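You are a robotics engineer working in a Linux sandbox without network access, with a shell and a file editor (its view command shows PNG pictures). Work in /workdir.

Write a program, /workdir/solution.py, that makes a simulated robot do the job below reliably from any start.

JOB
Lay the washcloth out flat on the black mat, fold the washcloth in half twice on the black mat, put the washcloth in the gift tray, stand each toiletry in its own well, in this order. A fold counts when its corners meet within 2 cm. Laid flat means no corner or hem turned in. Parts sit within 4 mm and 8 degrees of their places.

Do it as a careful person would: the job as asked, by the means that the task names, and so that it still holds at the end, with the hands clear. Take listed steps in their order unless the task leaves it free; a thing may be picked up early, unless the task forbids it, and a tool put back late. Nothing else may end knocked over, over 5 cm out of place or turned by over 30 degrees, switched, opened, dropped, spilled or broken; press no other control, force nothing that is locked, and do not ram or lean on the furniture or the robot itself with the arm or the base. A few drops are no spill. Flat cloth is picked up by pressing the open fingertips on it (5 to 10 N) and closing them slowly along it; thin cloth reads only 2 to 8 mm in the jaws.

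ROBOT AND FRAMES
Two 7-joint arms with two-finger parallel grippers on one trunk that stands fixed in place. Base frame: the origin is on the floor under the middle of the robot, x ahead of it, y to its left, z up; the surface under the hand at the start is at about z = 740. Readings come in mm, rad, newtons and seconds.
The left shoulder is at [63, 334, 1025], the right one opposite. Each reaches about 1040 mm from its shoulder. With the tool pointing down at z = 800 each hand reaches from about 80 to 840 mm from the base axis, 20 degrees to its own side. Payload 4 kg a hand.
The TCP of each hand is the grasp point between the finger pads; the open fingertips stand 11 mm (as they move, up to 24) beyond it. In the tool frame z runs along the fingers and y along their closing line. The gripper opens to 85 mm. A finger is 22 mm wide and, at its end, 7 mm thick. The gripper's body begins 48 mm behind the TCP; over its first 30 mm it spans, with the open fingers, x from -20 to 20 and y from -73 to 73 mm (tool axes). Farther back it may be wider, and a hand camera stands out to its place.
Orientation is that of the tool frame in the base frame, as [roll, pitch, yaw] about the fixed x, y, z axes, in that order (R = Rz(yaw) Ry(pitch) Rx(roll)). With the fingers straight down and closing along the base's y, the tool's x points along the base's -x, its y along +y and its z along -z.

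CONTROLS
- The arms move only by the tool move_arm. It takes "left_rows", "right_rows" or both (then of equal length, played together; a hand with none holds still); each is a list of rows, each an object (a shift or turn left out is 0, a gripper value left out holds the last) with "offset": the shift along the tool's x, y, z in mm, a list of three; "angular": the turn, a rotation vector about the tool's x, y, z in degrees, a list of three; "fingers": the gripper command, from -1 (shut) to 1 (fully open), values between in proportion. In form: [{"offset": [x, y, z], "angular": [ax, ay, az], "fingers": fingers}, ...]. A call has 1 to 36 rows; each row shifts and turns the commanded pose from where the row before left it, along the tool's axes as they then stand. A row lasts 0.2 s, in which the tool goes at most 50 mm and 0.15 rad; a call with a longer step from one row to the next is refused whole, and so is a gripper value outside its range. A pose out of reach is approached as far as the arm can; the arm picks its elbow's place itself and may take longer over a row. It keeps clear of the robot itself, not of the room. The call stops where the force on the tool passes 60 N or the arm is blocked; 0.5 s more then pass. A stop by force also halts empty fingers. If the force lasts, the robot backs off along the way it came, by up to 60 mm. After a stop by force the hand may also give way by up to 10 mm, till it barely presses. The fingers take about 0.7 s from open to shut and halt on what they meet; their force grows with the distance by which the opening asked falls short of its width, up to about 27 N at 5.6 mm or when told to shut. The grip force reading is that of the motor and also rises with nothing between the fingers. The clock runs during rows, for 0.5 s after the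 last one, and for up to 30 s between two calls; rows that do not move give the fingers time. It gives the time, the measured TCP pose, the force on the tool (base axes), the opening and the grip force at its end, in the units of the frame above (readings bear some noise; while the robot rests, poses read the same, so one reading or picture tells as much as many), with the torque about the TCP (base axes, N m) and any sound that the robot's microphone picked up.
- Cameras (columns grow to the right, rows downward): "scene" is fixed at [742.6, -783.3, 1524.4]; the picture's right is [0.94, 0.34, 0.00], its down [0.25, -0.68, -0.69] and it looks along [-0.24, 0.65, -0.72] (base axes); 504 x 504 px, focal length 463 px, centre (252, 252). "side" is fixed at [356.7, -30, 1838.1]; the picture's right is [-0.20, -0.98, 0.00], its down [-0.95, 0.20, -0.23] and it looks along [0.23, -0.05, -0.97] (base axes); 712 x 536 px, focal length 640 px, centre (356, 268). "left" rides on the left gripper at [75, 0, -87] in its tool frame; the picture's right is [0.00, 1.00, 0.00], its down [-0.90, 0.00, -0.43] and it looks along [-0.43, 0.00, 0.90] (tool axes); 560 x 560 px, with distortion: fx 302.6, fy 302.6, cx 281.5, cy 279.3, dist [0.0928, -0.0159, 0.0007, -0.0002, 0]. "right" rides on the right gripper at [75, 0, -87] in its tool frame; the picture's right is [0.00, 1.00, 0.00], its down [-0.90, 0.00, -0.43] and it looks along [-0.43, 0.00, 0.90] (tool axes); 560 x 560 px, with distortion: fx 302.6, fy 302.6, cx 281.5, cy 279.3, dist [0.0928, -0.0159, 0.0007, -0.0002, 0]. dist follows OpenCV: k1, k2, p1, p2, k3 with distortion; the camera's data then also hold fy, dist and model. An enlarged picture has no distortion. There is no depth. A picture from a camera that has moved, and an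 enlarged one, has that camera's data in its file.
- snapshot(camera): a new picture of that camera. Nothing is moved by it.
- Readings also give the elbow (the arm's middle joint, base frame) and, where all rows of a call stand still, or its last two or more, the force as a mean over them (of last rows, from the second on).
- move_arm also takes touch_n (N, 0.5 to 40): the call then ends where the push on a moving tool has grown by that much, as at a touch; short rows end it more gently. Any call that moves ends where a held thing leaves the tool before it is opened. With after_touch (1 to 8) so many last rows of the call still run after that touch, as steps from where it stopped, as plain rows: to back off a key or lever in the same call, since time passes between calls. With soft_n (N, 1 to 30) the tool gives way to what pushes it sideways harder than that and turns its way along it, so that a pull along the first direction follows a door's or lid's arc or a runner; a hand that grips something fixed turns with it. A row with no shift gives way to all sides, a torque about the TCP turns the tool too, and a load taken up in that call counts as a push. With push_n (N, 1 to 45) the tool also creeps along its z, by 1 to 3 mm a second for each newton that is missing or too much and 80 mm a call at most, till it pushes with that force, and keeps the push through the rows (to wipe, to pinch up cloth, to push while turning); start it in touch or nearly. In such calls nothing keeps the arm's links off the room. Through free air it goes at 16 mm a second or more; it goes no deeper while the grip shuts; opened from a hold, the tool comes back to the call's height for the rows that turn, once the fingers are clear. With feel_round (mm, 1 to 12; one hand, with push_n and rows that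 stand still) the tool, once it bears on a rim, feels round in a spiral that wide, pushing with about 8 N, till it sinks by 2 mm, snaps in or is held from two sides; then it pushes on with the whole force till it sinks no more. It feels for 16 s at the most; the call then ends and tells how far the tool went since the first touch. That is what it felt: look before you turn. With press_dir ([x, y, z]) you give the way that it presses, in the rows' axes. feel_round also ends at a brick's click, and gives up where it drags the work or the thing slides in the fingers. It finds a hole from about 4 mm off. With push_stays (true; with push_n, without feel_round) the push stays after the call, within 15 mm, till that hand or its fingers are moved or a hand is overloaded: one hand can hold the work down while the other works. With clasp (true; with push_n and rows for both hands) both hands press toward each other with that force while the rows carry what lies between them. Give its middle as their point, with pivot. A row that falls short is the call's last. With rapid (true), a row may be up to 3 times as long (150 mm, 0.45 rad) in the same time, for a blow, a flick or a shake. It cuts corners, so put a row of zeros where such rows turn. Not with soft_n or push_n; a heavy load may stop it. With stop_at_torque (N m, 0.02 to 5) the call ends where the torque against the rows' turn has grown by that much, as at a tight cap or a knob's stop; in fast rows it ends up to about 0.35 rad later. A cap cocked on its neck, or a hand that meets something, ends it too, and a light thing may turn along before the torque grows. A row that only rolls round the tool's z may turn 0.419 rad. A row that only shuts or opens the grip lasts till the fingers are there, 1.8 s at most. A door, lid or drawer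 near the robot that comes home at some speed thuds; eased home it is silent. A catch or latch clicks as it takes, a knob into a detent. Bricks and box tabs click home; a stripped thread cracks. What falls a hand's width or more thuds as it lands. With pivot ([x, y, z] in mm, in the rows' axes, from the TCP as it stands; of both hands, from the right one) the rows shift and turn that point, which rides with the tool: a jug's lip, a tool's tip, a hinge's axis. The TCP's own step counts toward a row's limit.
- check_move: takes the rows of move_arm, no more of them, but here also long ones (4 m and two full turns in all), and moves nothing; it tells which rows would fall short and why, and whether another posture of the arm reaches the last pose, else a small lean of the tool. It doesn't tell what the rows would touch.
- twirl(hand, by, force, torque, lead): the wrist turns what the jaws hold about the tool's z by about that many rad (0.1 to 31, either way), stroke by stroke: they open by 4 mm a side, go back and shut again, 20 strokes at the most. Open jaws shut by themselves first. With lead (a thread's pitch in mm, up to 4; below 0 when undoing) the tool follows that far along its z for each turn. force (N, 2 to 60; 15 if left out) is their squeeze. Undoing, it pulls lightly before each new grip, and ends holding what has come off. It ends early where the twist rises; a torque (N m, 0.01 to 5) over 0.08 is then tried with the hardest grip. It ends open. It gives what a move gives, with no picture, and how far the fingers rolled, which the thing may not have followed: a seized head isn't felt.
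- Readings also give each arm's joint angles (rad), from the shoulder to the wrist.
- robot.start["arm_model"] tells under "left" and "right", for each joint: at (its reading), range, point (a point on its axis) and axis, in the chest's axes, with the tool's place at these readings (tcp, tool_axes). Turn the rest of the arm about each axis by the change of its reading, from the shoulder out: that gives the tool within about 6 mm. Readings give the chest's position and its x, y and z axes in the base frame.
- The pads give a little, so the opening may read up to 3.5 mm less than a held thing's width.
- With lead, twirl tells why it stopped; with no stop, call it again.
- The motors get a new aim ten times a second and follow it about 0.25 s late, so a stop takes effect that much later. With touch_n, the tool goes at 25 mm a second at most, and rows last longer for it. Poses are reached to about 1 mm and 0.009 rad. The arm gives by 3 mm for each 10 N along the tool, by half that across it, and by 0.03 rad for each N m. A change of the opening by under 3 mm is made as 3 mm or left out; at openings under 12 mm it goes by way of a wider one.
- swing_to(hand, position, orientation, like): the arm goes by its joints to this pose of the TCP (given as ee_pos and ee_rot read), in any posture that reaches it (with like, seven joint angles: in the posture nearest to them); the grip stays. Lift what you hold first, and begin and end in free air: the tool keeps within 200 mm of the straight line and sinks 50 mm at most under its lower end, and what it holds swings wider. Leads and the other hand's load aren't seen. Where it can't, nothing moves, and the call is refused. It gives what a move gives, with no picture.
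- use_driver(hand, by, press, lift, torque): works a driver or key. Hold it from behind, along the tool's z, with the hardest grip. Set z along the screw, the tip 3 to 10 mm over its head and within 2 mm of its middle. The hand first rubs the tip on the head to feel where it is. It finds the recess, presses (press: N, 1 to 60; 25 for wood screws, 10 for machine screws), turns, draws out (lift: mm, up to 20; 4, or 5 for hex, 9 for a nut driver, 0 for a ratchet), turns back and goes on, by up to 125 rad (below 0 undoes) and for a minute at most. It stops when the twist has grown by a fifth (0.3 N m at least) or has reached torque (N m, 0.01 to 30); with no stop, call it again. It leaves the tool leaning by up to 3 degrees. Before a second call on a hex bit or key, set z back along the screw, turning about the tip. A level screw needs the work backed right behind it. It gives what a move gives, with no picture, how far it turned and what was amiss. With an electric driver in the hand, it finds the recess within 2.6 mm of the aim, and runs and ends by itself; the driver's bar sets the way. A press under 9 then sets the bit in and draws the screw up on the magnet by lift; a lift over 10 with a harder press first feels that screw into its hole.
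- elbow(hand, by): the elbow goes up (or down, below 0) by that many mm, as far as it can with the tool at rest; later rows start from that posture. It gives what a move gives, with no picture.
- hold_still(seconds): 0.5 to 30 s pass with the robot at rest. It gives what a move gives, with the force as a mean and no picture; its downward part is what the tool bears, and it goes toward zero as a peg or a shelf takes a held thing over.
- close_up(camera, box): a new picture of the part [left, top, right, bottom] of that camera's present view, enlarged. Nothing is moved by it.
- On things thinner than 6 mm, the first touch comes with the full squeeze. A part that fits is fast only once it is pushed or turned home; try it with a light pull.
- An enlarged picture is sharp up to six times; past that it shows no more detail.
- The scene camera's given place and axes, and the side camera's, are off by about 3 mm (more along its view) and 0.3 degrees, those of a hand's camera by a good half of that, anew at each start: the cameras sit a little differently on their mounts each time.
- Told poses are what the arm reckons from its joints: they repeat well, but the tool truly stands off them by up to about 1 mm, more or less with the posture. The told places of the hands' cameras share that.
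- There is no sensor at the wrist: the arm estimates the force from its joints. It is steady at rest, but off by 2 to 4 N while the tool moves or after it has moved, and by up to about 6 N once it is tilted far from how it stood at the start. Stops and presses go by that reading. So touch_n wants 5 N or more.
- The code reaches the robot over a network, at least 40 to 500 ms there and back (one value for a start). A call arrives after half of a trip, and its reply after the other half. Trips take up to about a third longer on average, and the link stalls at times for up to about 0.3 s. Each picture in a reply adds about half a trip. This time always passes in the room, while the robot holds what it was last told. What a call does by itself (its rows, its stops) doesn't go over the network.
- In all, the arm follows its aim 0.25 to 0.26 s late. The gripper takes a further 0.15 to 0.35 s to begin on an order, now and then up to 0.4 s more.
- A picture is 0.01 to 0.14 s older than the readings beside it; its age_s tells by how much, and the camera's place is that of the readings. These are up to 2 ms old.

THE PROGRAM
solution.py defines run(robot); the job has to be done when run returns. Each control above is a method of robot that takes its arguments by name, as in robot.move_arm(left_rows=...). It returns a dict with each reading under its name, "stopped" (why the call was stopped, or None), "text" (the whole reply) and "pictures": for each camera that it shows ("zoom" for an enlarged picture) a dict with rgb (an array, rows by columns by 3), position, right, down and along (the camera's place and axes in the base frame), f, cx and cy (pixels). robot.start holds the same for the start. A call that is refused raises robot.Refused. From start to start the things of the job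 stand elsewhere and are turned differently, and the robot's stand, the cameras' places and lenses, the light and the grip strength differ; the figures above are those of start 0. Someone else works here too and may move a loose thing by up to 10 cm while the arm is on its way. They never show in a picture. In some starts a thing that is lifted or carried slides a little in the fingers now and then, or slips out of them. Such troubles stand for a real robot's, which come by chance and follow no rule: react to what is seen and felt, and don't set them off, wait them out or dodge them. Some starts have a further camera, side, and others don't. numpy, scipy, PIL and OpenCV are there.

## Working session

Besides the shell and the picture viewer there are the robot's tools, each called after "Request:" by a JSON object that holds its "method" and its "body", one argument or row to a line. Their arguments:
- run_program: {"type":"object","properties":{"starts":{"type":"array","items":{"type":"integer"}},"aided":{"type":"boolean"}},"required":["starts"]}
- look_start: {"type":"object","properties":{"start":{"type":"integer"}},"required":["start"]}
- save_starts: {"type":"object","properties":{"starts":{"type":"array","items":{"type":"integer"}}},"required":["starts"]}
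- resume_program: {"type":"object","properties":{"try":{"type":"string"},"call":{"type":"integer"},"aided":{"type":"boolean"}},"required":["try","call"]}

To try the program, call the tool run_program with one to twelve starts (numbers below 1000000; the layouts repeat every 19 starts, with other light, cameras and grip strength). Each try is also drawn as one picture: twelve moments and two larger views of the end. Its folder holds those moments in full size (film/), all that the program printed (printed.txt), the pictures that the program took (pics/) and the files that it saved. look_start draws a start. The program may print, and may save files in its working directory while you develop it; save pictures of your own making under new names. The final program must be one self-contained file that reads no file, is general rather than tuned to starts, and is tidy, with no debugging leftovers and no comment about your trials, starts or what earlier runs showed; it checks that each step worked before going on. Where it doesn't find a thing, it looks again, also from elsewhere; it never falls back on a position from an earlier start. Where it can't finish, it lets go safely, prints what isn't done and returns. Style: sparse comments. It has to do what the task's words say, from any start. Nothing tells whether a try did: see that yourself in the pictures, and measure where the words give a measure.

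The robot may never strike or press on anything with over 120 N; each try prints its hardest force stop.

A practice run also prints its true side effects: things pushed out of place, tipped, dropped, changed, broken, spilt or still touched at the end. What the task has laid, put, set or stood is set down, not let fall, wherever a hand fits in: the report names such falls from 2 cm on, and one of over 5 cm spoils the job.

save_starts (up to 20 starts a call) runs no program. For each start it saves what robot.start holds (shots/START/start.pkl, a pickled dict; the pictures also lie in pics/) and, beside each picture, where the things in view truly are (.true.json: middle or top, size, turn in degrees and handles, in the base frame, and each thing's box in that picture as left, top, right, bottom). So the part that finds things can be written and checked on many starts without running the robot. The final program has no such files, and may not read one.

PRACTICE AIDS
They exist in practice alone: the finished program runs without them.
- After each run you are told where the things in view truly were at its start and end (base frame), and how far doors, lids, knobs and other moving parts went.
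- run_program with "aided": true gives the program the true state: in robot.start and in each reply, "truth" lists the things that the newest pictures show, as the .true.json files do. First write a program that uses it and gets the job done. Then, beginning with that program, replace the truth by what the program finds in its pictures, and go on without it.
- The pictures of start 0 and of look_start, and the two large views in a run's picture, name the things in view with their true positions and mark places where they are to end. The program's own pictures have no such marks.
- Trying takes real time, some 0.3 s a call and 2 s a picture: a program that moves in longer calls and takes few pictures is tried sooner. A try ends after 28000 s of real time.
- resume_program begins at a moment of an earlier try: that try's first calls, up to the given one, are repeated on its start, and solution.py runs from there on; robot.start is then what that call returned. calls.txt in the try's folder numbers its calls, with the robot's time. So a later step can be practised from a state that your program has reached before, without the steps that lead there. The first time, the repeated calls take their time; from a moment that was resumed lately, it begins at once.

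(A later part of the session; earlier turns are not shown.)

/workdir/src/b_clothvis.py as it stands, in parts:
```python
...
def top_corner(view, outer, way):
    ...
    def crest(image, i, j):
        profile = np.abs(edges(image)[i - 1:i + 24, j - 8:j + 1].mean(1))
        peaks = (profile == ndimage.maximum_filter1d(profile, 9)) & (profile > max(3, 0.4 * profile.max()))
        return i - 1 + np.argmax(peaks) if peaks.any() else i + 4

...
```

```bash
cd /workdir && cat src/f_items.py; cat dev/shim.py dev/e15.py dev/mk.sh dev/var.sh dev/s.sh
```

```text
# ---------------------------------------------------------------- handling the toiletries

HAND = 'right'


class Grasp:
    """A hold from above on a standing toiletry, leaned no more than the arm needs."""

    def __init__(self, thing, yaw, higher):
        self.width = 2 * (np.max(WELLS[thing.name][1]) - 1)
        self.opening = self.width + 16
        self.height = max(thing.height - 22, TRAY_TOP - WELL_FLOOR + 3 + tip_length(self.width)) + higher
        self.R = within_reach(HAND, thing.point(self.height - 10), down(yaw))[1]

    def pose(self, thing, above=0.0):
        pads = thing.point(self.height - 12)
        return pads - 12 * self.R[:, 2] + UP * above, self.R


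class Packer:
    """Finds the tray and stands the toiletries in its wells."""

    def __init__(self, rig):
        self.rig = rig
        self.tray = self.cast = None
        self.things = {}
        self.placed = set()

    def look(self, target, eye, yaws=(-90, 90)):
        self.rig.rise([HAND], SAFE_Z)
        self.rig.travel({HAND: self.rig.vantage(HAND, target, eye, yaws)}, OPEN)
        return self.rig.snap(HAND)

    def seated(self, name):
        return Thing(name, self.tray.spot(WELL_ROW, WELLS[name][0], WELL_FLOOR), self.tray.R @ turn(UP, 90))

    def shown(self, view, tray, held=None):
        """Which of the tray's edge points are hidden by neither the hand, the cloth nor a toiletry."""
        points, cloth = tray.edges()[0], pink_mask(view)
        cover = np.zeros(view.rgb.shape[:2], np.uint8) if cloth is None else np.uint8(cloth)
        for thing in [self.seated(name) for name in self.placed] + [held] * bool(held):
            cv2.fillConvexPoly(cover, cv2.convexHull(np.int32(view.project(thing.surface()))), 1)
        return (self.rig.unhidden(HAND, view, points)
                & (view.sample(cv2.dilate(cover, None, iterations=5), points[None])[0] == 0))

    def track_tray(self, view, held=None, reach=0):
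        tray = search_tray(view, self.tray, reach) if reach else self.tray
        tray = fit_site(view, tray, self.shown(view, tray, held))
        self.tray = tray or self.tray
        return tray is not None

    def follow_tray(self, view, held=None):
        return self.track_tray(view, held) or self.track_tray(view, held, 130)

    def find_tray(self, near):
        for x, y in ((0, 0), (100, -120), (-100, -120), (0, 120), (0, -300)):
            self.tray = near.moved(x, y, 0)
            view = self.look(self.tray.spot(0, -30, TRAY_TOP), self.tray.spot(-20, -50, TRAY_TOP + 420))
            if self.track_tray(view, reach=200):
                self.cast = colour_cast(view, self.tray)
                P['cast'] = self.cast  # DEV
                return
        raise Trouble('the tray was not found')

    def calibrate(self):
        """Learns the camera's errors by turning the hand over the wells."""
        def sight(view):
            return (self.tray, self.shown(view, self.tray)) if self.follow_tray(view) else (None, None)

        return self.rig.calibrate(HAND, [within_reach(HAND, self.tray.spot(WELL_ROW, 0, TRAY_TOP + height), down(yaw))
                                         for yaw, height in ((-90, 126), (0, 101), (90, 86))], sight)

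    def survey(self):
        """Finds the toiletries that are not yet in their wells."""
        self.things, sights = {}, []
        wanted = [name for name in WELLS if name not in self.placed]
        for target, eye in (((60, -160), (-30, -250)), ((90, -160), (150, -250)), ((60, -140), (60, -120)),
                            ((-120, -60), (-190, -160)), ((250, -100), (210, -200)), ((60, -330), (60, -330)),
                            ((60, 40), (60, -40)), ((60, 40), (-60, -40))):
            view = self.look(self.tray.spot(*target, TABLE), self.tray.spot(*eye, TABLE + 440))
            sights.append(Colours(view, self.cast))
            for earlier, name in itertools.product(sights[:-1], wanted):
                if name not in self.things:
                    self.things.update({name: thing for thing in standing(name, [earlier, sights[-1]])[:1] if thing.seen})
            if len(self.things) == len(wanted):
                break
        log('SURVEY', len(sights), [(n[:4], t.foot[:2], t.quality) for n, t in self.things.items()])  # DEV

    def obstacles(self, name):
        others = [self.seated(n) for n in self.placed] + [t for n, t in self.things.items() if n != name]
        return np.vstack([self.tray.edges()[0]] + [thing.surface() for thing in others])

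    def choose_grasp(self, thing):
        obstacles = self.obstacles(thing.name)
        far = self.tray.R[:, 0] @ (thing.foot - self.tray.centre) > 170

        def merit(grasp):
            p, R = grasp.pose(thing)
            ahead = self.tray.R[:, 0] @ R
            return (min(clearance(obstacles, (p, R), grasp.opening).min(), 16) / 4 + 10 * min(0.06, ease(HAND, p, R))
                    - 8 * abs(R[2, 1]) - 2 * abs(R[2, 0]) - grasp.height / 12 - abs(wrap(heading(R[:, 0]) + 90)) / 400
                    - far * (2 * max(0, ahead[0]) + 0.5 * abs(ahead[1])))

        yaws = range(0, 360, 15) if thing.round else heading(thing.R[:, 0]) + vec(0, 180)
        return max((Grasp(thing, yaw, higher) for yaw in yaws for higher in (0, 17 * (not thing.round))), key=merit)

    def spot_thing(self, thing, reach):
        """Looks again at a standing toiletry; None if it is not within about `reach` of where it was."""
        sights = [Colours(self.rig.zoom(HAND, np.vstack([square(thing.foot, reach + 30), thing.surface()])), self.cast)]
        found = [fit_thing(thing, sights, np.eye(3)[:2], [] if thing.round else [UP], 2)]
        if reach > 20:
            found += standing(thing.name, sights, thing.foot[2])
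        best = max(found, key=lambda t: t.quality * (norm(t.foot - thing.foot) < reach + 15))
        log('SPOT', thing.name, best.foot, best.quality)  # DEV
        return best if best.seen else None

    def pick(self, name):
        """Closes in on a toiletry, looking again at each stage, and takes hold of it."""
        rig, thing = self.rig, self.things[name]
        for _ in range(4):
            grasp = self.choose_grasp(thing)
            rig.rise([HAND], SAFE_Z)
            rig.travel({HAND: within_reach(HAND, at(thing.foot, max(SAFE_Z - 24, thing.point(thing.height + 70)[2])),
                                           grasp.R)}, grasp.opening)
            for above, reach in ((thing.height - grasp.height + 34, 100), (0, 10), (None, 10)):
                before, thing = thing, self.spot_thing(thing, reach)
                if thing is None and reach > 20:
                    raise Trouble(f'the {name} is no longer where it was seen')
                if thing is None or norm(thing.foot - before.foot) > (10 if reach > 20 else 3):
                    thing = self.things[name] = thing or before
                    break
                if above is None:
                    return self.close_on(before, grasp)
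                if not rig.go(HAND, *grasp.pose(thing, above), **({} if above else {'touch_n': 7})):
                    break
        raise Trouble(f'the hand did not get round the {name}')

    def close_on(self, thing, grasp):
        rig = self.rig
        rig.fingers([HAND], 0)
        if abs(rig.width(HAND) - grasp.width) > 3:
            raise Trouble(f'the {thing.name} is not held squarely')
        p, R = rig.pose(HAND)
        axis = unit(np.cross(R[:, 1], np.cross(thing.R[:, 2], R[:, 1])))
        pads = thing.point(grasp.height - 12)
        pads -= R[:, 1] * ((pads - p) @ R[:, 1])
        return Thing(thing.name, pads - axis * (grasp.height - 12), np.c_[np.cross(R[:, 1], axis), R[:, 1], axis])

    def place(self, held):
        rig, name = self.rig, held.name
        hold, width = rig.pose(HAND), rig.width(HAND)

        def over(z, yaw=-90):
            R = self.tray.R @ turn(UP, yaw + 180) @ held.R.T @ hold[1]
            return at(self.seated(name).foot, z) - R @ hold[1].T @ (held.foot - hold[0]), R

        def check():
            if abs(rig.width(HAND) - width) > 3:
                raise Trouble(f'the {name} slipped out of the fingers')

        obstacles = self.obstacles(name)
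        line = np.linspace(held.foot, self.seated(name).foot, 60)
        near = np.linalg.norm((obstacles[:, None] - line)[..., :2], axis=2).min(1) < 55
        z = obstacles[near, 2].max() + 20
        tip = hold[0] + tip_length(0) * hold[1][:, 2]
        rig.move({HAND: [(hold[0] + UP * 12, hold[1]), within_reach(HAND, tip + UP * (z - held.foot[2]), hold[1])]}, 20)
        check()
        rig.travel({HAND: over(z)})
        check()
        view, now = rig.snap(HAND), held.carried(hold, rig.pose(HAND))
        if not (self.track_tray(view, now) or self.track_tray(view, now, 130)):
            log('NO TRAY')  # DEV
        rig.go(HAND, *over(TRAY_TOP + 14), step=20)
        now = held.carried(hold, rig.pose(HAND))
        self.track_tray(rig.zoom(HAND, np.vstack([square(at(now.foot, TRAY_TOP), 65), now.surface()])), now)
        rig.go(HAND, *over(WELL_FLOOR - 6), touch_n=7)
        check()
        log('DEPTH', held.carried(hold, rig.pose(HAND)).foot - self.seated(name).foot)  # DEV
        rig.fingers([HAND], width + 14)
        rig.rise([HAND], SAFE_Z + 20)
        self.placed.add(name)
        del self.things[name]
        self.track_tray(rig.snap(HAND))

import time as _time
_LOG = open('log.txt', 'w'); _T0 = _time.time(); _N = [0]; VERBOSE = [1]
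np.set_printoptions(precision=1, suppress=True, linewidth=200)
def _fmt(x):
    if isinstance(x, (float, np.floating)): return '%.2f' % x
    if isinstance(x, np.ndarray): return str(np.round(x.astype(float), 1).tolist())
    if isinstance(x, (list, tuple)): return '(' + ', '.join(_fmt(v) for v in x) + ')'
    return str(x)
def log(*a):
    _LOG.write(' '.join(_fmt(x) for x in a) + '\n'); _LOG.flush()
_PREV = {}
def truth(rig, name, key='centre'):
    for t in rig.state.get('truth') or []:
        if t['name'] == name and key in t: return t
def note(rig, name, rep):
    _N[0] += 1
    s = '#%d %s' % (_N[0], name[:5])
    if 't' in rep:
        s += ' t=%.1f r=%d' % (rep['t'], _time.time() - _T0)
        for h in HANDS:
            cur = np.array(rep[h + '_ee_pos'] + [rep[h + '_width'], rep[h + '_gripper_force'] / 3, rep[h + '_joint angles'][6] * 30])
            if h not in _PREV or np.abs(cur - _PREV[h]).max() > 0.7:
                s += ' | %s %s F%s w%.1f g%.0f' % (h[0].upper(), rep[h + '_ee_pos'], rep[h + '_force'], rep[h + '_width'], rep[h + '_gripper_force'])
                if VERBOSE[0] > 1: s += ' q%s' % np.round(rep[h + '_joint angles'], 1).tolist()
            _PREV[h] = cur
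        t = truth(rig, 'washcloth')
        if t:
            c = np.array(t['own_corners']).astype(int)
            if 'c' not in _PREV or np.abs(c - _PREV['c']).max() > 1:
                s += ' | C ' + ' '.join(','.join(map(str, v)) for v in c) + ' o%.2f top%d' % (t['lies_open'], t['top_z']); _PREV['c'] = c
    for t in rep.get('truth') or []:
        if (t['name'] in PARTS or t['name'] == 'gift tray') and 'centre' in t:
            c = np.array(t['centre'] + [t['tilt']])
            if t['name'] not in _PREV or np.abs(c - _PREV[t['name']]).max() > 0.5:
                p, R = rig.pose('right'); rel = (c[:3] - p) @ R
                s += ' | %s %s' % (t['name'][:4], c.astype(int).tolist()) + (' in%s' % np.round(rel, 1).tolist() if norm(rel) < 60 else '')
            _PREV[t['name']] = c
    log(s.replace(', ', ','))
    for l in rep['text'].split('\n'):
        if not l.startswith(('t:', 'left_', 'right_', 'chest', 'taken')) and 'joints allow' not in l and 'of its own' not in l:
            log('   >>', l.split('; the commanded')[0][:220])
def show(rig, cam, Pt, r):
    if not SHOW[0]: return
    if cam not in _PREV:
        try: _PREV[cam] = View(rig.robot.start['pictures'][cam]) if cam in rig.robot.start['pictures'] else View(rig.call('snapshot', camera=cam)['pictures'][cam])
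        except Exception: return
    view = _PREV[cam]; uv = view.project(Pt + r * np.vstack([np.eye(3), -np.eye(3)]))
    half = min((uv.max(0) - uv.min(0)).max() / 2, view.size.min() / 2)
    mid = np.clip((uv.max(0) + uv.min(0)) / 2, half, view.size - half)
    v = rig.call('close_up', camera=cam, box=[int(round(v)) for v in (*(mid - half), *(mid + half))])['pictures']['zoom']
    cv2.imwrite('show_%03d.jpg' % _N[0], v['rgb'][..., ::-1])
SHOW = [1]
def corners(rig): return np.array(truth(rig, 'washcloth')['own_corners'], float)
P = {}
def log_corners(rig, cs):
    C = corners(rig) if truth(rig, 'washcloth') else np.zeros((1, 3))
    for c in cs:
        k = np.argmin(np.linalg.norm((C - c.point)[:, :2], axis=1))
        log('CORNER', c.point[:2], 'true', k, 'err', int(norm((C[k] - c.point)[:2])), 'score', int(c.score), 'h', int(c.height), 'ang', int(c.angle), 'rad', c.radius, 'len', *c.lengths)
KEYS = {(533, 50): 0, (576, 190): 1, (500, 269): 2, (501, 239): 3, (543, 120): 4, (518, 142): 5, (517, 175): 6, (492, 203): 7, (484, 289): 8, (415, 148): 9, (477, 183): 10, (546, 161): 11, (496, 231): 12, (527, 84): 13, (628, 76): 14, (514, 306): 15, (538, 110): 16, (471, 199): 17, (534, 263): 18}
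def layout(rig):
    m = np.array(truth(rig, 'washcloth')['centre'][:2])
    return KEYS[min(KEYS, key=lambda k: norm(m - k))]
def result(rig, tag, view=None):
    t = truth(rig, 'washcloth')
    if view is not None: cv2.imwrite('view_%s.jpg' % tag, view.rgb[..., ::-1])
    if not t: return
    C = corners(rig); D = np.linalg.norm((C[:, None] - C)[..., :2], axis=2); D3 = np.linalg.norm(C[:, None] - C, axis=2)
    s = ''
    if tag.startswith('f1'):
        for i in np.argsort(-C[:, 1])[[0, 3]]:
            j = np.argsort(D[i])[1]; a, b = (i, j) if C[i, 2] > C[j, 2] else (j, i); s += ' %d-%d%s' % (a, b, (C[a] - C[b]).astype(int).tolist())
    else:
        o = np.argsort(C[:, 2]); s = 'maxxy %d max3 %d ' % (D.max(), D3.max()) + str((C[o] - C[o[0]]).astype(int)[1:].tolist())
    log('RESULT', tag, '#%d' % _N[0], s.replace(', ', ','), 'open', t['lies_open'], 'top', int(t['top_z']), t['centre'], '' if view is None else box_round(cloth_outline(view, 752)))

import pickle
_D = open('d.pkl', 'wb')
def keep(rig, hand, view):
    pickle.dump(dict(kind='view', n=_N[0], hand=hand, pose=rig.pose(hand), width=rig.width(hand), origin=view.origin, axes=view.axes, truth=rig.state.get('truth'), cast=P.get('cast')), _D); _D.flush()
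def log_miss(rig, part):
    for h in part: pickle.dump(dict(kind='miss', n=_N[0], hand=h, goal=part[h][-1], pose=rig.pose(h), stopped=rig.state['stopped']), _D)
def flat_result(rig, tag):
    t = truth(rig, 'washcloth')
    if not t: return
    C = corners(rig); c = C - C.mean(0); o = np.argsort(np.arctan2(c[:, 1], c[:, 0]) % (2 * np.pi)); c = c[o]
    log('RESULT', tag, '#%d' % _N[0], 'open', t['lies_open'], 'top', int(t['top_z']), 'spans', str(np.linalg.norm((c - np.roll(c, 1, 0))[:, :2], axis=1).astype(int)), 'diag', str((np.linalg.norm((c[:2] - c[2:])[:, :2], axis=1) / 2 ** .5).astype(int)), 'z', str((C[o, 2] - 745).astype(int)), 'at', str(C.mean(0)[:2].astype(int)), 'yaw %d' % (heading(c[0] - c[3]) - 90))
def stack(rig, tag, yaw, view=None):
    t = truth(rig, 'washcloth')
    if not t: return
    if view is not None:
        cv2.imwrite('%s_%03d.jpg' % (tag, _N[0]), view.rgb[..., ::-1])
        pickle.dump(dict(kind='stack', tag=tag, n=_N[0], view=view.__dict__, C=corners(rig)[P['order']], yaw=yaw, par={k: v for k, v in P.items()}), _D); _D.flush()
    C = corners(rig)[P['order']] @ turn(UP, yaw); D = np.linalg.norm((C[:, None] - C)[..., :2], axis=2)
    s = str(np.round([C[1] - C[0], C[2] - C[3]]).astype(int).tolist()) + ' max %d' % max(D[0, 1], D[2, 3]) if tag[:2] == 'f1' else str(np.round(C[1:] - C[0]).astype(int).tolist()) + ' max %d' % D.max()
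    o = None if view is None else cloth_outline(view, 754)
    log('RESULT', tag, '#%d' % _N[0], s.replace(', ', ','), 'top', int(t['top_z']), '' if o is None else '%s fill %.2f' % (box_round(o)[1].astype(int), area(o) / box_round(o)[1].prod()))
def order_corners(rig):
    if truth(rig, 'washcloth'):
        c = corners(rig) - corners(rig).mean(0); P['order'] = [int(np.argmax(c @ toward(a))) for a in (135, 45, -45, -135)]
def log_layers(rig, view, top, outer, way):
    if not truth(rig, 'washcloth') or 'order' not in P: log('LAYERS', top, outer); return
    C = corners(rig)[P['order']]; k = 2 if wrap(way) < 0 else 1 if norm(C[0] - C[3]) > 150 else 3
    A = np.array([toward(way - 45), toward(way + 45)]); near = C[np.linalg.norm(C - C[k], axis=1) < 80]
    log('LAYERS', k, 'top err', None if top is None else A @ (top - C[k]), 'outer err', A @ outer - (near @ A.T).max(0))
    pickle.dump(dict(kind='layers', n=_N[0], view=view.__dict__, c=C[k], outer=outer, way=way), _D); _D.flush()
P.update(inset=53, fine=4, h1=9, jaws2=60, x2=-10, over2=17, dx2=0, bite3=44, x3=0, step3=17, tilt3=20, settle=15, h3=17)
def run(robot):
    rig = Rig(robot); cl = Folder(rig); pk = Packer(rig); L = layout(rig); rng = np.random.default_rng(L + VAR['seed']); SHOW[0] = VAR.get('show', 0)
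    cl.find_mat(); cl.park('left'); pk.find_tray(Tray(*cl.spot(-25, -320)[:2], cl.mat.yaw)); pk.calibrate()
    for cycle in range(VAR['cycles']):
        pick = {k: v[rng.integers(len(v))] for k, v in VAR['vary'].items()}; P.update(pick); log('PARAM', str(pick))
        try:
            outline, spread = cl.fold(); cl.put_in(outline, pk); cl.settle(pk)
        except Trouble as t:
            log('TROUBLE', t); cl.let_down()
            if 'laid flat' in str(t) or 'not found' in str(t): break
        if _N[0] > VAR.get('calls', 300): break
cd /workdir; cat src/[a-y]*.py dev/shim.py $1 > solution.py; python3 -m py_compile solution.py; date
cd /workdir; (echo "VAR = dict($2)"; cat $1) > dev/_e.py; sh dev/mk.sh dev/_e.py >/dev/null
cd /workdir; for d in $(ls -dv runs/$1_start*); do echo "== $d"; grep -E "${2:-PARAM|RESULT|TROUBLE}" $d/log.txt | sed -E "s/RESULT //; s/'//g; s/(round[0-9]+ #[0-9]+ open 0\.[0-8][0-9]).*/\1/" | awk '/^round.* open 0\.[0-8][0-9]$/{printf "%s%s ", $2, "="$4; next} {print}' | cut -c1-190; done; date
```

```bash
cd /workdir && cat dev/t_top.py; sed -i "s/max(3, 0.4 \* profile.max())/max(3, P.get('cr', 0.4) * profile.max())/" src/b_clothvis.py && sh dev/var.sh dev/e15.py "seed=1, cycles=1, vary=dict(step3=(12,17), tilt3=(8,20), x3=(0,-20), h3=(16,18))"; nproc
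```

```text
from t_item import *
from ev import load
def stacks(run):
    for d in sorted(glob.glob('/workdir/runs/%s_start*'%run)):
        for m in load(d):
            if m['kind']=='stack':
                v=View.__new__(View); v.__dict__=m['view']; yield d.split('start')[-1],m,v
if __name__=='__main__':
  S=list(stacks(sys.argv[1]))
  for thr in map(float,sys.argv[2:]):
    P['thr']=thr; ims=[]; o=''; t0=time.time()
    for s,m,v in S:
        for k,way in (((1,135),(2,225)) if m['tag']=='f1' else ((3,135),)):
            z=m['C'][k,2]+2; way+=m['yaw']; out=outer_corner(cloth_outline(v,z),way); c=top_corner(v,out,way)
            e=None if c is None else np.round((c-m['C'][k])@np.array([toward(way-45),toward(way+45)]).T).astype(int).tolist()
            o+=' %s%s'%(m['tag'],str(e).replace(' ',''))
            if e is None or np.abs(e).max()>4:
                im=v.rgb.copy(); u=ip(v.project(m['C'][k])); cv2.circle(im,u,2,(0,255,0),1)
                if c is not None: cv2.circle(im,ip(v.project(c)),2,(0,0,255),1)
                im=np.pad(im,((70,70),(70,70),(0,0)))[u[1]:u[1]+140,u[0]:u[0]+140].copy(); ims.append(im)
    print(thr,o,len(ims),time.time()-t0)
  if ims: montage(ims[:12],6,270)
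2
```

Request:
{"method": "run_program", "body": {
  "starts": [14,9,3,1,15,0],
  "aided": true
}}

```text
start 14: the program ran to its end; ended at 193 s after 110 calls; force stops 0; side effects: none; picture: runs/023_start14/film.png
truly, at the start (base frame, mm): washcloth middle [628.0, 76.0, 766.0], its own corners [[604.0, 143.0, 747.0], [590.0, 44.0, 745.0], [702.0, -38.0, 745.0], [647.0, 160.0, 745.0]], 29% lying open; black mat top [651.0, 30.0, 742.0], turned -90.0 degrees; gift tray top [586.0, -290.0, 746.0], turned -90.0 degrees; toner bottle middle [814.0, -437.0, 785.0], turned 176.0 degrees; cream jar middle [531.0, -436.0, 760.0], turned 12.0 degrees; soap carton middle [607.0, -533.0, 765.0], turned 80.0 degrees; serum bottle middle [682.0, -447.0, 778.0], turned -49.0 degrees; balm stick middle [530.0, -523.0, 771.0], turned 48.0 degrees; pink colour pan middle [516.0, -620.0, 744.0], turned -96.0 degrees; gift tray middle [626.0, -290.0, 758.0], turned -90.0 degrees; purple colour pan middle [596.0, -620.0, 744.0], turned -103.0 degrees; brown colour pan middle [516.0, -685.0, 744.0], turned -93.0 degrees; blue colour pan middle [576.0, -685.0, 744.0], turned -103.0 degrees; cream colour pan middle [636.0, -685.0, 744.0], turned -81.0 degrees; gold grid middle [746.0, -605.0, 744.0], turned -87.0 degrees
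truly, at the end (base frame, mm): washcloth middle [578.0, -287.0, 759.0], its own corners [[507.0, -223.0, 755.0], [509.0, -222.0, 762.0], [505.0, -239.0, 766.0], [508.0, -226.0, 749.0]], 26% lying open; black mat top [651.0, 30.0, 742.0], turned -90.0 degrees; gift tray top [586.0, -290.0, 746.0], turned -90.0 degrees; toner bottle middle [814.0, -437.0, 785.0], turned 176.0 degrees; cream jar middle [531.0, -436.0, 760.0], turned 12.0 degrees; soap carton middle [607.0, -533.0, 765.0], turned 80.0 degrees; serum bottle middle [682.0, -447.0, 778.0], turned -49.0 degrees; balm stick middle [530.0, -523.0, 771.0], turned 48.0 degrees; gift tray middle [626.0, -290.0, 758.0], turned -90.0 degrees

start 9: the program ran to its end; ended at 209 s after 121 calls; force stops 0; side effects: none; picture: runs/023_start9/film.png
truly, at the start (base frame, mm): washcloth middle [415.0, 148.0, 765.0], its own corners [[424.0, 221.0, 747.0], [366.0, 146.0, 745.0], [422.0, 9.0, 745.0], [471.0, 216.0, 746.0]], 30% lying open; black mat top [401.0, 130.0, 742.0], turned -90.0 degrees; gift tray top [336.0, -190.0, 746.0], turned -90.0 degrees; toner bottle middle [516.0, -361.0, 785.0], turned 14.0 degrees; cream jar middle [597.0, -346.0, 760.0], turned 91.0 degrees; soap carton middle [428.0, -331.0, 765.0], turned 112.0 degrees; serum bottle middle [291.0, -330.0, 778.0], turned 180.0 degrees; balm stick middle [205.0, -227.0, 771.0], turned -97.0 degrees; leaflet middle [739.0, -102.0, 873.0], turned -88.0 degrees; gold grid middle [496.0, -505.0, 744.0], turned -87.0 degrees; purple colour pan middle [346.0, -520.0, 744.0], turned -103.0 degrees; cream colour pan middle [386.0, -585.0, 744.0], turned -81.0 degrees; palette lid middle [531.0, -720.0, 839.0], turned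 to 112.0 degrees (shut 0.0, open 112.0); blue colour pan middle [326.0, -585.0, 744.0], turned -103.0 degrees; pink colour pan middle [266.0, -520.0, 744.0], turned -96.0 degrees; gift tray middle [376.0, -190.0, 758.0], turned -90.0 degrees
truly, at the end (base frame, mm): washcloth middle [337.0, -189.0, 759.0], its own corners [[266.0, -130.0, 754.0], [268.0, -113.0, 760.0], [269.0, -128.0, 765.0], [273.0, -132.0, 749.0]], 27% lying open; black mat top [401.0, 130.0, 742.0], turned -90.0 degrees; gift tray top [336.0, -190.0, 746.0], turned -90.0 degrees; toner bottle middle [516.0, -361.0, 785.0], turned 14.0 degrees; cream jar middle [597.0, -346.0, 760.0], turned 91.0 degrees; soap carton middle [428.0, -331.0, 765.0], turned 112.0 degrees; serum bottle middle [291.0, -330.0, 778.0], turned 180.0 degrees; balm stick middle [205.0, -227.0, 771.0], turned -97.0 degrees; gift tray middle [376.0, -190.0, 758.0], turned -90.0 degrees; pink colour pan middle [266.0, -520.0, 744.0], turned -96.0 degrees; purple colour pan middle [346.0, -520.0, 744.0], turned -103.0 degrees; gold grid middle [496.0, -505.0, 744.0], turned -87.0 degrees; brown colour pan middle [266.0, -585.0, 744.0], turned -93.0 degrees; blue colour pan middle [326.0, -585.0, 744.0], turned -103.0 degrees
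truly, parts that move: palette lid turns from 0 (shut) to 112 (open) degrees: 112 at the start, 112 to 112 on the way, 112 at the end

start 3: the program ran to its end; ended at 261 s after 139 calls; force stops 0; side effects: none; picture: runs/023_start3/film.png
truly, at the start (base frame, mm): washcloth middle [501.0, 239.0, 765.0], its own corners [[497.0, 315.0, 748.0], [459.0, 228.0, 746.0], [568.0, 123.0, 745.0], [553.0, 322.0, 746.0]], 28% lying open; black mat top [451.0, 230.0, 742.0], turned -90.0 degrees; gift tray top [386.0, -90.0, 746.0], turned -90.0 degrees; toner bottle middle [650.0, -179.0, 785.0], turned -135.0 degrees; cream jar middle [343.0, -292.0, 760.0], turned -41.0 degrees; soap carton middle [671.0, -268.0, 765.0], turned -175.0 degrees; serum bottle middle [533.0, -269.0, 778.0], turned -79.0 degrees; balm stick middle [411.0, -309.0, 771.0], turned 94.0 degrees; leaflet middle [775.0, 94.0, 873.0], turned -98.0 degrees; gold grid middle [546.0, -405.0, 744.0], turned -87.0 degrees; gift tray middle [426.0, -90.0, 758.0], turned -90.0 degrees; purple colour pan middle [396.0, -420.0, 744.0], turned -103.0 degrees; pink colour pan middle [316.0, -420.0, 744.0], turned -96.0 degrees; cream colour pan middle [436.0, -485.0, 744.0], turned -81.0 degrees; blue colour pan middle [376.0, -485.0, 744.0], turned -103.0 degrees; brown colour pan middle [316.0, -485.0, 744.0], turned -93.0 degrees
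truly, at the end (base frame, mm): washcloth middle [379.0, -88.0, 759.0], its own corners [[310.0, -26.0, 754.0], [311.0, -18.0, 762.0], [310.0, -31.0, 766.0], [310.0, -34.0, 749.0]], 26% lying open; black mat top [451.0, 230.0, 742.0], turned -90.0 degrees; gift tray top [386.0, -90.0, 746.0], turned -90.0 degrees; toner bottle middle [650.0, -179.0, 785.0], turned -135.0 degrees; cream jar middle [343.0, -292.0, 760.0], turned -41.0 degrees; soap carton middle [671.0, -268.0, 765.0], turned -175.0 degrees; serum bottle middle [533.0, -269.0, 778.0], turned -79.0 degrees; balm stick middle [411.0, -309.0, 771.0], turned 94.0 degrees; gift tray middle [426.0, -90.0, 758.0], turned -90.0 degrees; pink colour pan middle [316.0, -420.0, 744.0], turned -96.0 degrees
truly, parts that move: palette lid turns from 0 (shut) to 112 (open) degrees: 112 at the start, 112 to 112 on the way, 112 at the end

start 1: the program ran to its end; ended at 162 s after 96 calls; force stops 0; side effects: none; picture: runs/023_start1/film.png
truly, at the start (base frame, mm): washcloth middle [576.0, 190.0, 766.0], its own corners [[586.0, 262.0, 747.0], [526.0, 189.0, 745.0], [583.0, 50.0, 745.0], [648.0, 262.0, 746.0]], 31% lying open; gift tray top [536.0, -140.0, 746.0], turned -90.0 degrees; toner bottle middle [617.0, -302.0, 785.0], turned 92.0 degrees; cream jar middle [513.0, -308.0, 760.0], turned -114.0 degrees; soap carton middle [725.0, -293.0, 765.0], turned 96.0 degrees; serum bottle middle [579.0, -400.0, 778.0], turned -59.0 degrees; balm stick middle [407.0, -239.0, 771.0], turned -130.0 degrees; gift tray middle [576.0, -140.0, 758.0], turned -90.0 degrees; pink colour pan middle [466.0, -470.0, 744.0], turned -96.0 degrees; purple colour pan middle [546.0, -470.0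, 744.0], turned -103.0 degrees; brown colour pan middle [466.0, -535.0, 744.0], turned -93.0 degrees; blue colour pan middle [526.0, -535.0, 744.0], turned -103.0 degrees; cream colour pan middle [586.0, -535.0, 744.0], turned -81.0 degrees
truly, at the end (base frame, mm): washcloth middle [535.0, -139.0, 759.0], its own corners [[469.0, -79.0, 755.0], [474.0, -61.0, 760.0], [468.0, -75.0, 764.0], [466.0, -80.0, 749.0]], 26% lying open; black mat top [601.0, 180.0, 742.0], turned -90.0 degrees; gift tray top [536.0, -140.0, 746.0], turned -90.0 degrees; toner bottle middle [617.0, -302.0, 785.0], turned 92.0 degrees; cream jar middle [513.0, -308.0, 760.0], turned -114.0 degrees; soap carton middle [725.0, -293.0, 765.0], turned 96.0 degrees; serum bottle middle [579.0, -400.0, 778.0], turned -59.0 degrees; balm stick middle [407.0, -239.0, 771.0], turned -130.0 degrees; gift tray middle [576.0, -140.0, 758.0], turned -90.0 degrees; pink colour pan middle [466.0, -470.0, 744.0], turned -96.0 degrees

start 15: the program ran to its end; ended at 351 s after 184 calls; force stops 0; side effects: none; picture: runs/023_start15/film.png
truly, at the start (base frame, mm): washcloth middle [514.0, 306.0, 764.0], its own corners [[512.0, 381.0, 748.0], [460.0, 298.0, 745.0], [538.0, 168.0, 745.0], [569.0, 381.0, 747.0]], 32% lying open; black mat top [501.0, 280.0, 742.0], turned -90.0 degrees; gift tray top [436.0, -40.0, 746.0], turned -90.0 degrees; toner bottle middle [561.0, -239.0, 785.0], turned -69.0 degrees; cream jar middle [398.0, -201.0, 760.0], turned -83.0 degrees; soap carton middle [474.0, -202.0, 765.0], turned 62.0 degrees; serum bottle middle [790.0, -124.0, 778.0], turned 140.0 degrees; balm stick middle [367.0, -278.0, 771.0], turned -120.0 degrees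; gift tray middle [476.0, -40.0, 758.0], turned -90.0 degrees; purple colour pan middle [446.0, -370.0, 744.0], turned -103.0 degrees; gold grid middle [596.0, -355.0, 744.0], turned -87.0 degrees; pink colour pan middle [366.0, -370.0, 744.0], turned -96.0 degrees; cream colour pan middle [486.0, -435.0, 744.0], turned -81.0 degrees; blue colour pan middle [426.0, -435.0, 744.0], turned -103.0 degrees; brown colour pan middle [366.0, -435.0, 744.0], turned -93.0 degrees; leaflet middle [837.0, 132.0, 873.0], turned -90.0 degrees
truly, at the end (base frame, mm): washcloth middle [430.0, -38.0, 759.0], its own corners [[364.0, 21.0, 750.0], [366.0, 26.0, 765.0], [370.0, 39.0, 758.0], [362.0, 22.0, 756.0]], 26% lying open; black mat top [501.0, 280.0, 742.0], turned -90.0 degrees; gift tray top [436.0, -40.0, 746.0], turned -90.0 degrees; toner bottle middle [561.0, -239.0, 785.0], turned -69.0 degrees; cream jar middle [398.0, -201.0, 760.0], turned -83.0 degrees; soap carton middle [474.0, -202.0, 765.0], turned 62.0 degrees; serum bottle middle [790.0, -124.0, 778.0], turned 140.0 degrees; balm stick middle [367.0, -278.0, 771.0], turned -120.0 degrees; gift tray middle [476.0, -40.0, 758.0], turned -90.0 degrees; pink colour pan middle [366.0, -370.0, 744.0], turned -96.0 degrees
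truly, parts that move: palette lid turns from 0 (shut) to 112 (open) degrees: 112 at the start, 112 to 112 on the way, 112 at the end

start 0: the program ran to its end; ended at 428 s after 207 calls; force stops 0; side effects: none; picture: runs/023_start0/film.png
truly, at the start (base frame, mm): washcloth middle [533.0, 50.0, 768.0], its own corners [[538.0, 116.0, 749.0], [492.0, 31.0, 745.0], [572.0, -81.0, 745.0], [579.0, 120.0, 745.0]], 29% lying open; gift tray top [486.0, -240.0, 746.0], turned -90.0 degrees; toner bottle middle [477.0, -466.0, 785.0], turned 88.0 degrees; cream jar middle [679.0, -408.0, 760.0], turned 4.0 degrees; soap carton middle [774.0, -454.0, 765.0], turned -64.0 degrees; serum bottle middle [480.0, -380.0, 778.0], turned -102.0 degrees; balm stick middle [390.0, -376.0, 771.0], turned -16.0 degrees; purple colour pan middle [496.0, -570.0, 744.0], turned -103.0 degrees; pink colour pan middle [416.0, -570.0, 744.0], turned -96.0 degrees; gold grid middle [646.0, -555.0, 744.0], turned -87.0 degrees; gift tray middle [526.0, -240.0, 758.0], turned -90.0 degrees; blue colour pan middle [476.0, -635.0, 744.0], turned -103.0 degrees; cream colour pan middle [536.0, -635.0, 744.0], turned -81.0 degrees; brown colour pan middle [416.0, -635.0, 744.0], turned -93.0 degrees; palette lid middle [681.0, -770.0, 839.0], turned to 112.0 degrees (shut 0.0, open 112.0); palette case middle [573.0, -770.0, 754.0], turned -90.0 degrees
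truly, at the end (base frame, mm): washcloth middle [479.0, -235.0, 759.0], its own corners [[411.0, -181.0, 749.0], [410.0, -175.0, 765.0], [405.0, -175.0, 758.0], [411.0, -172.0, 754.0]], 26% lying open; black mat top [551.0, 80.0, 742.0], turned -90.0 degrees; gift tray top [486.0, -240.0, 746.0], turned -90.0 degrees; toner bottle middle [477.0, -466.0, 785.0], turned 88.0 degrees; cream jar middle [679.0, -408.0, 760.0], turned 4.0 degrees; soap carton middle [774.0, -454.0, 765.0], turned -64.0 degrees; serum bottle middle [480.0, -380.0, 778.0], turned -102.0 degrees; balm stick middle [390.0, -376.0, 771.0], turned -16.0 degrees; gift tray middle [526.0, -240.0, 758.0], turned -90.0 degrees; pink colour pan middle [416.0, -570.0, 744.0], turned -96.0 degrees; purple colour pan middle [496.0, -570.0, 744.0], turned -103.0 degrees; gold grid middle [646.0, -555.0, 744.0], turned -87.0 degrees; brown colour pan middle [416.0, -635.0, 744.0], turned -93.0 degrees; blue colour pan middle [476.0, -635.0, 744.0], turned -103.0 degrees; cream colour pan middle [536.0, -635.0, 744.0], turned -81.0 degrees
truly, parts that move: palette lid turns from 0 (shut) to 112 (open) degrees: 112 at the start, 112 to 112 on the way, 112 at the end
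```

```bash
cd /workdir && sh dev/s.sh 023 "PARAM|RESULT|TROUBLE|LAYERS|MOUNT|INROOM"
```

```text
== runs/023_start0
MOUNT [0.68, 2.01, -1.58, -0.1, 0.08, 0.02] [550.8, 80.6, 0.0] 0.13
INROOM [0.1, 0.5]
MOUNT [-1.65, 2.01, 1.97, -0.24, 0.21, 0.04] [525.3, -239.9, 0.0] 0.19
INROOM [-0.9, -0.8]
PARAM {step3: 12, tilt3: 20, x3: -20, h3: 18}
#22=0.29 #51=0.84 plan 243 span 234
#68=0.86 plan 238 span 234
round3 #85 open 0.95 top 777 spans [276 217 234 269] diag [266 227] z [ 3  5 12  0] at [564  66] yaw 3
plan 242 span 234
#102=0.85 plan 227 span 234
round5 #119 open 0.95 top 775 spans [276 214 242 269] diag [267 230] z [ 0  7 10  0] at [570  74] yaw 4
plan 242 span 234
round6 #136 open 0.99 top 761 spans [278 270 256 268] diag [265 271] z [ 0  3 16  0] at [552  67] yaw 0
smooth #142 open 1.00 top 755 spans [278 274 274 275] diag [273 277] z [ 0  0 10  0] at [549  67] yaw 0
f1raw #153 [[8,7,21],[-2,12,5]] max 12 top 766 
LAYERS 1 top err [2.3, 0.8] outer err [1.6, 1.1]
LAYERS 1 top err [2.4, 1.0] outer err [2.2, 1.4]
LAYERS 1 top err [2.7, 1.4] outer err [2.5, 1.7]
LAYERS 2 top err [1.5, -0.3] outer err [0.8, 1.0]
f1 #172 [[3,5,20],[-2,12,5]] max 12 top 765 
LAYERS 3 top err [4.7, 3.2] outer err [2.0, 2.0]
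f2 seen 9 #185 [[-1,6,5],[-2,10,10],[-1,7,17]] max 10 top 774 
pinched #197 [[-1,6,5],[-3,9,10],[-1,5,17]] max 9 top 790 
tracked False
LAYERS 3 top err [3.1, 6.2] outer err [-0.0, 0.5]
in seen 0 #207 [[1,9,5],[-6,6,9],[-1,6,16]] max 9 top 776 
== runs/023_start1
MOUNT [0.4, 0.68, -3.38, -0.16, 0.06, 0.0] [599.1, 181.7, 0.0] 0.21
INROOM [-0.3, 0.3]
MOUNT [-0.79, -0.56, -2.64, -0.19, -0.03, -0.01] [575.7, -140.4, 0.0] 0.14
INROOM [-0.2, -0.9]
PARAM {step3: 17, tilt3: 8, x3: 0, h3: 16}
#20=0.31 plan 228 span 234
round1 #37 open 0.96 top 753 spans [278 269 253 268] diag [268 266] z [1 0 8 0] at [593 185] yaw 7
smooth #43 open 0.99 top 749 spans [278 274 274 272] diag [275 274] z [1 0 4 0] at [591 186] yaw 7
f1raw #54 [[5,2,19],[-3,14,9]] max 13 top 764 
LAYERS 1 top err [2.4, 6.3] outer err [2.7, 0.7]
LAYERS 2 top err [1.5, 0.9] outer err [1.2, -0.8]
f1 #61 [[5,2,19],[-3,14,9]] max 13 top 764 
LAYERS 3 top err [10.7, 2.5] outer err [0.9, 0.8]
f2 seen 20 #74 [[2,4,5],[8,21,9],[5,12,14]] max 22 top 776 
pinched #86 [[2,4,5],[7,21,9],[5,10,15]] max 22 top 792 
tracked False
LAYERS 3 top err [2.2, 1.8] outer err [0.4, 0.1]
in seen 12 #96 [[3,1,6],[8,19,11],[2,5,15]] max 20 top 779 
== runs/023_start3
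MOUNT [0.13, -0.48, -0.32, -0.02, -0.13, -0.02] [451.8, 229.6, 0.0] 0.16
INROOM [0.2, -0.5]
MOUNT [-1.24, -1.78, -2.74, 0.0, 0.06, 0.01] [426.9, -89.1, 0.0] 0.16
INROOM [1.3, 0.7]
PARAM {step3: 17, tilt3: 20, x3: -20, h3: 18}
#20=0.28 plan 201 span 234
TROUBLE the fingers missed the cloth
#34=0.29 round2 #62 open 0.98 top 753 spans [277 270 264 273] diag [268 274] z [1 0 8 0] at [456 255] yaw 12
smooth #68 open 1.00 top 749 spans [277 273 276 276] diag [273 278] z [1 0 4 0] at [454 254] yaw 12
f1raw #79 [[-3,0,17],[5,10,12]] max 11 top 762 
LAYERS 1 top err [2.5, 1.2] outer err [1.9, 0.5]
LAYERS 1 top err [1.5, 0.3] outer err [1.3, -0.4]
LAYERS 2 top err [-1.0, 9.9] outer err [-1.0, -0.4]
LAYERS 2 top err [1.4, 2.0] outer err [0.7, 0.6]
LAYERS 2 top err [0.8, 1.6] outer err [0.1, 0.5]
f1 #104 [[0,3,10],[0,14,9]] max 14 top 763 
LAYERS 3 top err [9.2, 1.7] outer err [2.1, -0.3]
f2 seen 17 #117 [[0,3,5],[0,15,12],[1,7,18]] max 15 top 776 
pinched #129 [[0,4,5],[-2,13,12],[-3,1,17]] max 13 top 798 
tracked False
LAYERS 3 top err [0.3, 3.0] outer err [-0.4, 2.1]
in seen 12 #139 [[0,8,5],[2,16,13],[0,3,17]] max 16 top 781 
== runs/023_start9
MOUNT [-1.6, 1.22, 0.5, -0.13, -0.07, -0.02] [400.7, 129.9, 0.0] 0.18
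INROOM [-0.3, -0.1]
MOUNT [-0.24, 0.6, -1.63, -0.07, 0.03, 0.06] [376.7, -191.0, 0.0] 0.15
INROOM [0.6, -1.2]
PARAM {step3: 17, tilt3: 20, x3: 0, h3: 16}
#20=0.30 round1 #49 open 0.97 top 754 spans [279 270 254 271] diag [268 268] z [0 0 9 0] at [396 137] yaw 9
smooth #55 open 1.00 top 749 spans [277 274 274 275] diag [275 275] z [0 0 4 0] at [392 138] yaw 9
f1raw #66 [[4,4,23],[-7,12,11]] max 14 top 768 
LAYERS 1 top err [3.0, 0.3] outer err [2.7, 1.9]
LAYERS 1 top err [3.5, 2.5] outer err [3.8, 5.8]
LAYERS 2 top err [0.9, 0.3] outer err [1.2, -0.6]
LAYERS 2 top err [1.2, 1.0] outer err [1.0, -0.1]
f1 #85 [[-1,3,23],[-2,12,9]] max 12 top 768 
LAYERS 3 top err [10.8, 3.0] outer err [-0.6, -1.4]
f2 seen 21 #98 [[-6,4,5],[-4,23,8],[0,11,16]] max 23 top 775 
pinched #111 [[-7,5,4],[-3,23,7],[-1,11,15]] max 23 top 794 
tracked False
LAYERS 3 top err [1.3, 1.8] outer err [-0.4, -0.5]
in seen 13 #121 [[-7,2,5],[-5,19,11],[-4,4,16]] max 19 top 779 
== runs/023_start14
MOUNT [-1.29, -2.65, 0.34, -0.13, 0.06, -0.03] [651.4, 30.4, 0.0] 0.19
INROOM [-0.1, 0.3]
MOUNT [-0.24, 1.58, -2.27, 0.14, 0.08, 0.13] [625.7, -291.5, 0.0] 0.20
INROOM [-0.4, -1.5]
PARAM {step3: 17, tilt3: 20, x3: -20, h3: 18}
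#22=0.29 round1 #51 open 0.98 top 754 spans [279 269 259 272] diag [271 268] z [0 1 9 0] at [633  29] yaw 5
smooth #57 open 1.00 top 751 spans [279 273 275 277] diag [277 275] z [0 0 6 0] at [631  30] yaw 5
f1raw #68 [[3,6,15],[0,12,12]] max 12 top 760 
LAYERS 1 top err [0.2, 2.7] outer err [0.5, -0.6]
LAYERS 2 top err [1.8, 1.8] outer err [1.0, 0.1]
f1 #75 [[2,6,15],[0,12,12]] max 12 top 760 
LAYERS 3 top err [0.8, 5.5] outer err [-0.4, -0.6]
f2 seen 16 #88 [[0,5,5],[6,17,11],[5,5,17]] max 17 top 774 
pinched #100 [[0,5,5],[4,12,12],[1,-4,17]] max 16 top 793 
tracked False
LAYERS 3 top err [2.2, 2.0] outer err [0.3, 1.3]
in seen 14 #110 [[-1,3,6],[1,4,13],[-4,-13,17]] max 17 top 778 
== runs/023_start15
MOUNT [-2.22, -1.32, 1.8, 0.03, -0.18, -0.04] [501.1, 280.9, 0.0] 0.18
INROOM [0.3, -0.3]
MOUNT [0.2, -1.11, 0.25, -0.23, 0.22, 0.02] [475.5, -37.5, 0.0] 0.19
INROOM [0.1, 1.0]
PARAM {step3: 17, tilt3: 20, x3: -20, h3: 16}
#22=0.32 plan 207 span 234
TROUBLE the arm could not carry the cloth there
#39=0.40 plan 8 span 221
#56=0.60 plan 225 span 234
#73=0.46 plan 15 span 204
#90=0.58 plan 240 span 234
round5 #107 open 0.98 top 759 spans [277 268 261 266] diag [267 269] z [ 1 10 14  0] at [511 266] yaw -1
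smooth #113 open 0.99 top 755 spans [277 273 275 271] diag [273 275] z [ 0  6 10  0] at [508 266] yaw -1
f1raw #124 [[-1,1,16],[4,8,4]] max 8 top 765 
LAYERS 1 top err [2.3, -2.1] outer err [3.1, 1.2]
LAYERS 1 top err [3.1, 2.1] outer err [3.4, 1.4]
LAYERS 2 top err [5.5, 1.0] outer err [0.9, 1.7]
LAYERS 2 top err [4.7, 8.1] outer err [1.1, 1.3]
LAYERS 2 top err [3.3, 1.1] outer err [1.2, 2.4]
f1 #149 [[-1,2,16],[2,11,1]] max 11 top 764 
LAYERS 3 top err [2.2, 1.6] outer err [1.5, -1.6]
f2 seen 15 #162 [[-5,1,6],[3,16,7],[-1,5,16]] max 16 top 775 
pinched #174 [[-5,3,6],[4,17,6],[-2,6,16]] max 17 top 793 
tracked False
LAYERS 3 top err [2.1, 3.6] outer err [1.9, 0.4]
in seen 12 #184 [[-2,1,6],[6,18,8],[2,5,15]] max 18 top 778 
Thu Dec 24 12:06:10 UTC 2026
```

```bash
cd /workdir && cat dev/c.sh dev/tile.py; python3 dev/tile.py dev/v.png 4 400 runs/023_start0/round_*.jpg; sh dev/c.sh runs/023_start0/log.txt 51 86 | cut -c1-260
```

```text
# c.sh log from to : compact view
sed -n "/^#$2 /,/^#$3 /p" $1 | grep -v -E "^#[0-9]+ (close|snaps)" | sed 's/ F\[[^]]*\]//g; s/ move_ t=[0-9.]* r=[0-9]*//; s/\([0-9]\)\.[0-9]\([],]\)/\1\2/g' | cut -c1-${4:-190}
import sys,cv2,numpy as np,glob,os
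# tile.py out cols size files...
out,cols,sz=sys.argv[1],int(sys.argv[2]),int(sys.argv[3])
ims=[]
for f in sys.argv[4:]:
    im=cv2.imread(f); k=sz/max(im.shape[:2]); im=cv2.resize(im,None,fx=k,fy=k,interpolation=cv2.INTER_AREA if k<1 else cv2.INTER_CUBIC)
    c=np.zeros((sz,sz,3),np.uint8); c[:im.shape[0],:im.shape[1]]=im[:sz,:sz]
    p=f.split('/'); lab=(p[1].split('_start')[-1]+':' if p[0]=='runs' else '')+os.path.basename(f)[:-4]
    cv2.putText(c,lab,(3,14),0,0.5,(0,0,0),3); cv2.putText(c,lab,(3,14),0,0.5,(0,255,255),1); ims.append(c)
while len(ims)%cols: ims.append(np.zeros((sz,sz,3),np.uint8))
cv2.imwrite(out,np.vstack([np.hstack(ims[i:i+cols]) for i in range(0,len(ims),cols)]))
RESULT round1 #51 open 0.84 top 767 spans [278 197 265 214] diag [246 235] z [ 1 10 17  0] at [583  76] yaw 4
#52 | L [463,139,1103] w84.7 g0
CORNER [675, 223] true 0 err 0 score 79 h 2 ang 90 rad 2.66 len 236 256
CORNER [695, -55] true 1 err 1 score 71 h 0 ang 95 rad 4.25 len 256 217
CORNER [442, 205] true 3 err 38 score 51 h 7 ang 75 rad 4.65 len 256 236
CORNER [453, -66] true 2 err 28 score -7 h 13 ang 86 rad 5.23 len 28 256
PAIR 0.27 0.12 0.21 0.06 88.53
PAIR 0.02 -0.67 -5.34 -5.85 5.59
PAIR -1.73 -5.28 -1.70 -5.25 -83.77
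PAIR 0.14 0.22 0.15 0.23 87.32
RESULT plan 243 span 234
#54 | L [662,208,854] w54.8 g0 | R [680,-39,855] w55.1 g0
#57 | L [663,207,808] w54.8 g0 | R [679,-41,809] w55.1 g0
#58 | L [662,207,770] w54.8 g0 | R [679,-41,768] w55.1 g0
#59 | L [662,206,763] w55.9 g2 | R [679,-41,763] w55.9 g1
#60 | L [650,190,768] w6.3 g8 | R [663,-26,767] w4.4 g27 | C 650,189,749 663,-25,745 482,-65,761 480,200,755 o0.79 top767
#61 | L [650,189,776] w6.3 g7 | R [663,-27,776] w4.4 g27 | C 649,188,757 663,-26,754 482,-65,761 480,200,755 o0.79 top774
#62 | L [741,195,1030] w4.4 g27 | R [739,-66,1029] w4.1 g27 | C 743,183,1016 741,-52,1012 742,-69,768 726,200,771 o0.07 top1038
#63 | L [462,190,777] w4.4 g27 | R [459,-55,778] w4.1 g27 | C 464,186,759 463,-52,756 684,-71,745 685,205,746 o0.84 top774
#64 | L [462,191,776] w30.3 g0 | R [459,-56,778] w30.0 g0 | C 471,195,758 471,-61,756 685,-71,745 685,205,746 o0.85 top770
#65 | L [420,234,867] w30.3 g0 | R [416,-98,869] w30.0 g0 | C 475,201,754 466,-70,751 685,-71,745 685,205,746 o0.86 top761
#66 | L [419,234,910] w30.3 g0 | R [417,-99,909] w30.0 g0
#67 | L [551,141,1120] w85.1 g0 | R [469,-301,969] w85.1 g0
RESULT round2 #68 open 0.86 top 761 spans [276 210 271 219] diag [248 242] z [1 9 6 0] at [577  66] yaw 0
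#69 | L [461,141,1105] w85.1 g0
CORNER [684, 205] true 3 err 0 score 71 h 3 ang 96 rad 3.92 len 241 256
CORNER [680, -70] true 2 err 4 score 67 h 6 ang 98 rad 3.30 len 256 244
CORNER [446, 201] true 0 err 28 score 37 h 14 ang 93 rad 2.56 len 256 241
CORNER [441, -69] true 1 err 24 score 32 h 14 ang 82 rad 4.40 len 245 256
PAIR 0.27 0.06 0.23 0.02 86.91
PAIR -0.03 -0.98 -5.24 -6.19 2.40
PAIR 0.13 -5.83 -0.29 -5.94 16.26
PAIR 0.14 0.22 0.15 0.23 81.22
RESULT plan 238 span 234
#71 | L [669,189,854] w55.1 g0 | R [665,-52,854] w55.1 g0
#74 | L [670,190,808] w55.1 g0 | R [667,-55,808] w55.1 g0
#75 | L [669,190,769] w55.1 g0 | R [666,-54,769] w55.1 g0
#76 | L [669,190,763] w55.9 g2 | R [666,-54,763] w55.9 g1
#77 | L [655,174,767] w6.7 g9 | R [653,-37,768] w5.9 g6 | C 475,201,754 466,-70,751 655,-35,746 656,173,747 o0.81 top764
#78 | L [655,174,776] w6.3 g9 | R [652,-38,776] w4.1 g27 | C 475,201,754 466,-70,751 654,-35,754 655,173,755 o0.81 top771
#79 | L [740,192,1032] w5.9 g8 | R [738,-65,1032] w4.1 g27 | C 743,211,775 740,-60,772 740,-49,1016 743,178,1016 o0.07 top1046
#80 | L [463,187,778] w6.3 g8 | R [460,-55,779] w4.1 g26 | C 677,218,748 693,-58,745 466,-50,757 466,183,758 o0.83 top778
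#81 | L [463,186,778] w30.0 g0 | R [460,-54,780] w30.0 g0 | C 677,218,748 693,-58,745 474,-57,760 472,185,750 o0.84 top773
#82 | L [421,231,867] w30.0 g0 | R [416,-98,867] w30.0 g0 | C 677,218,748 693,-58,745 424,-62,757 465,169,750 o0.95 top777
#83 | L [420,232,910] w30.0 g0 | R [416,-98,911] w30.0 g0
#84 | L [552,140,1119] w85.1 g0 | R [469,-301,969] w85.1 g0
FLAT 0.93 [277, 227, 273, 273] [270, 254]
RESULT round3 #85 open 0.95 top 777 spans [276 217 234 269] diag [266 227] z [ 3  5 12  0] at [564  66] yaw 3
#86 | L [462,141,1106] w85.1 g0
```

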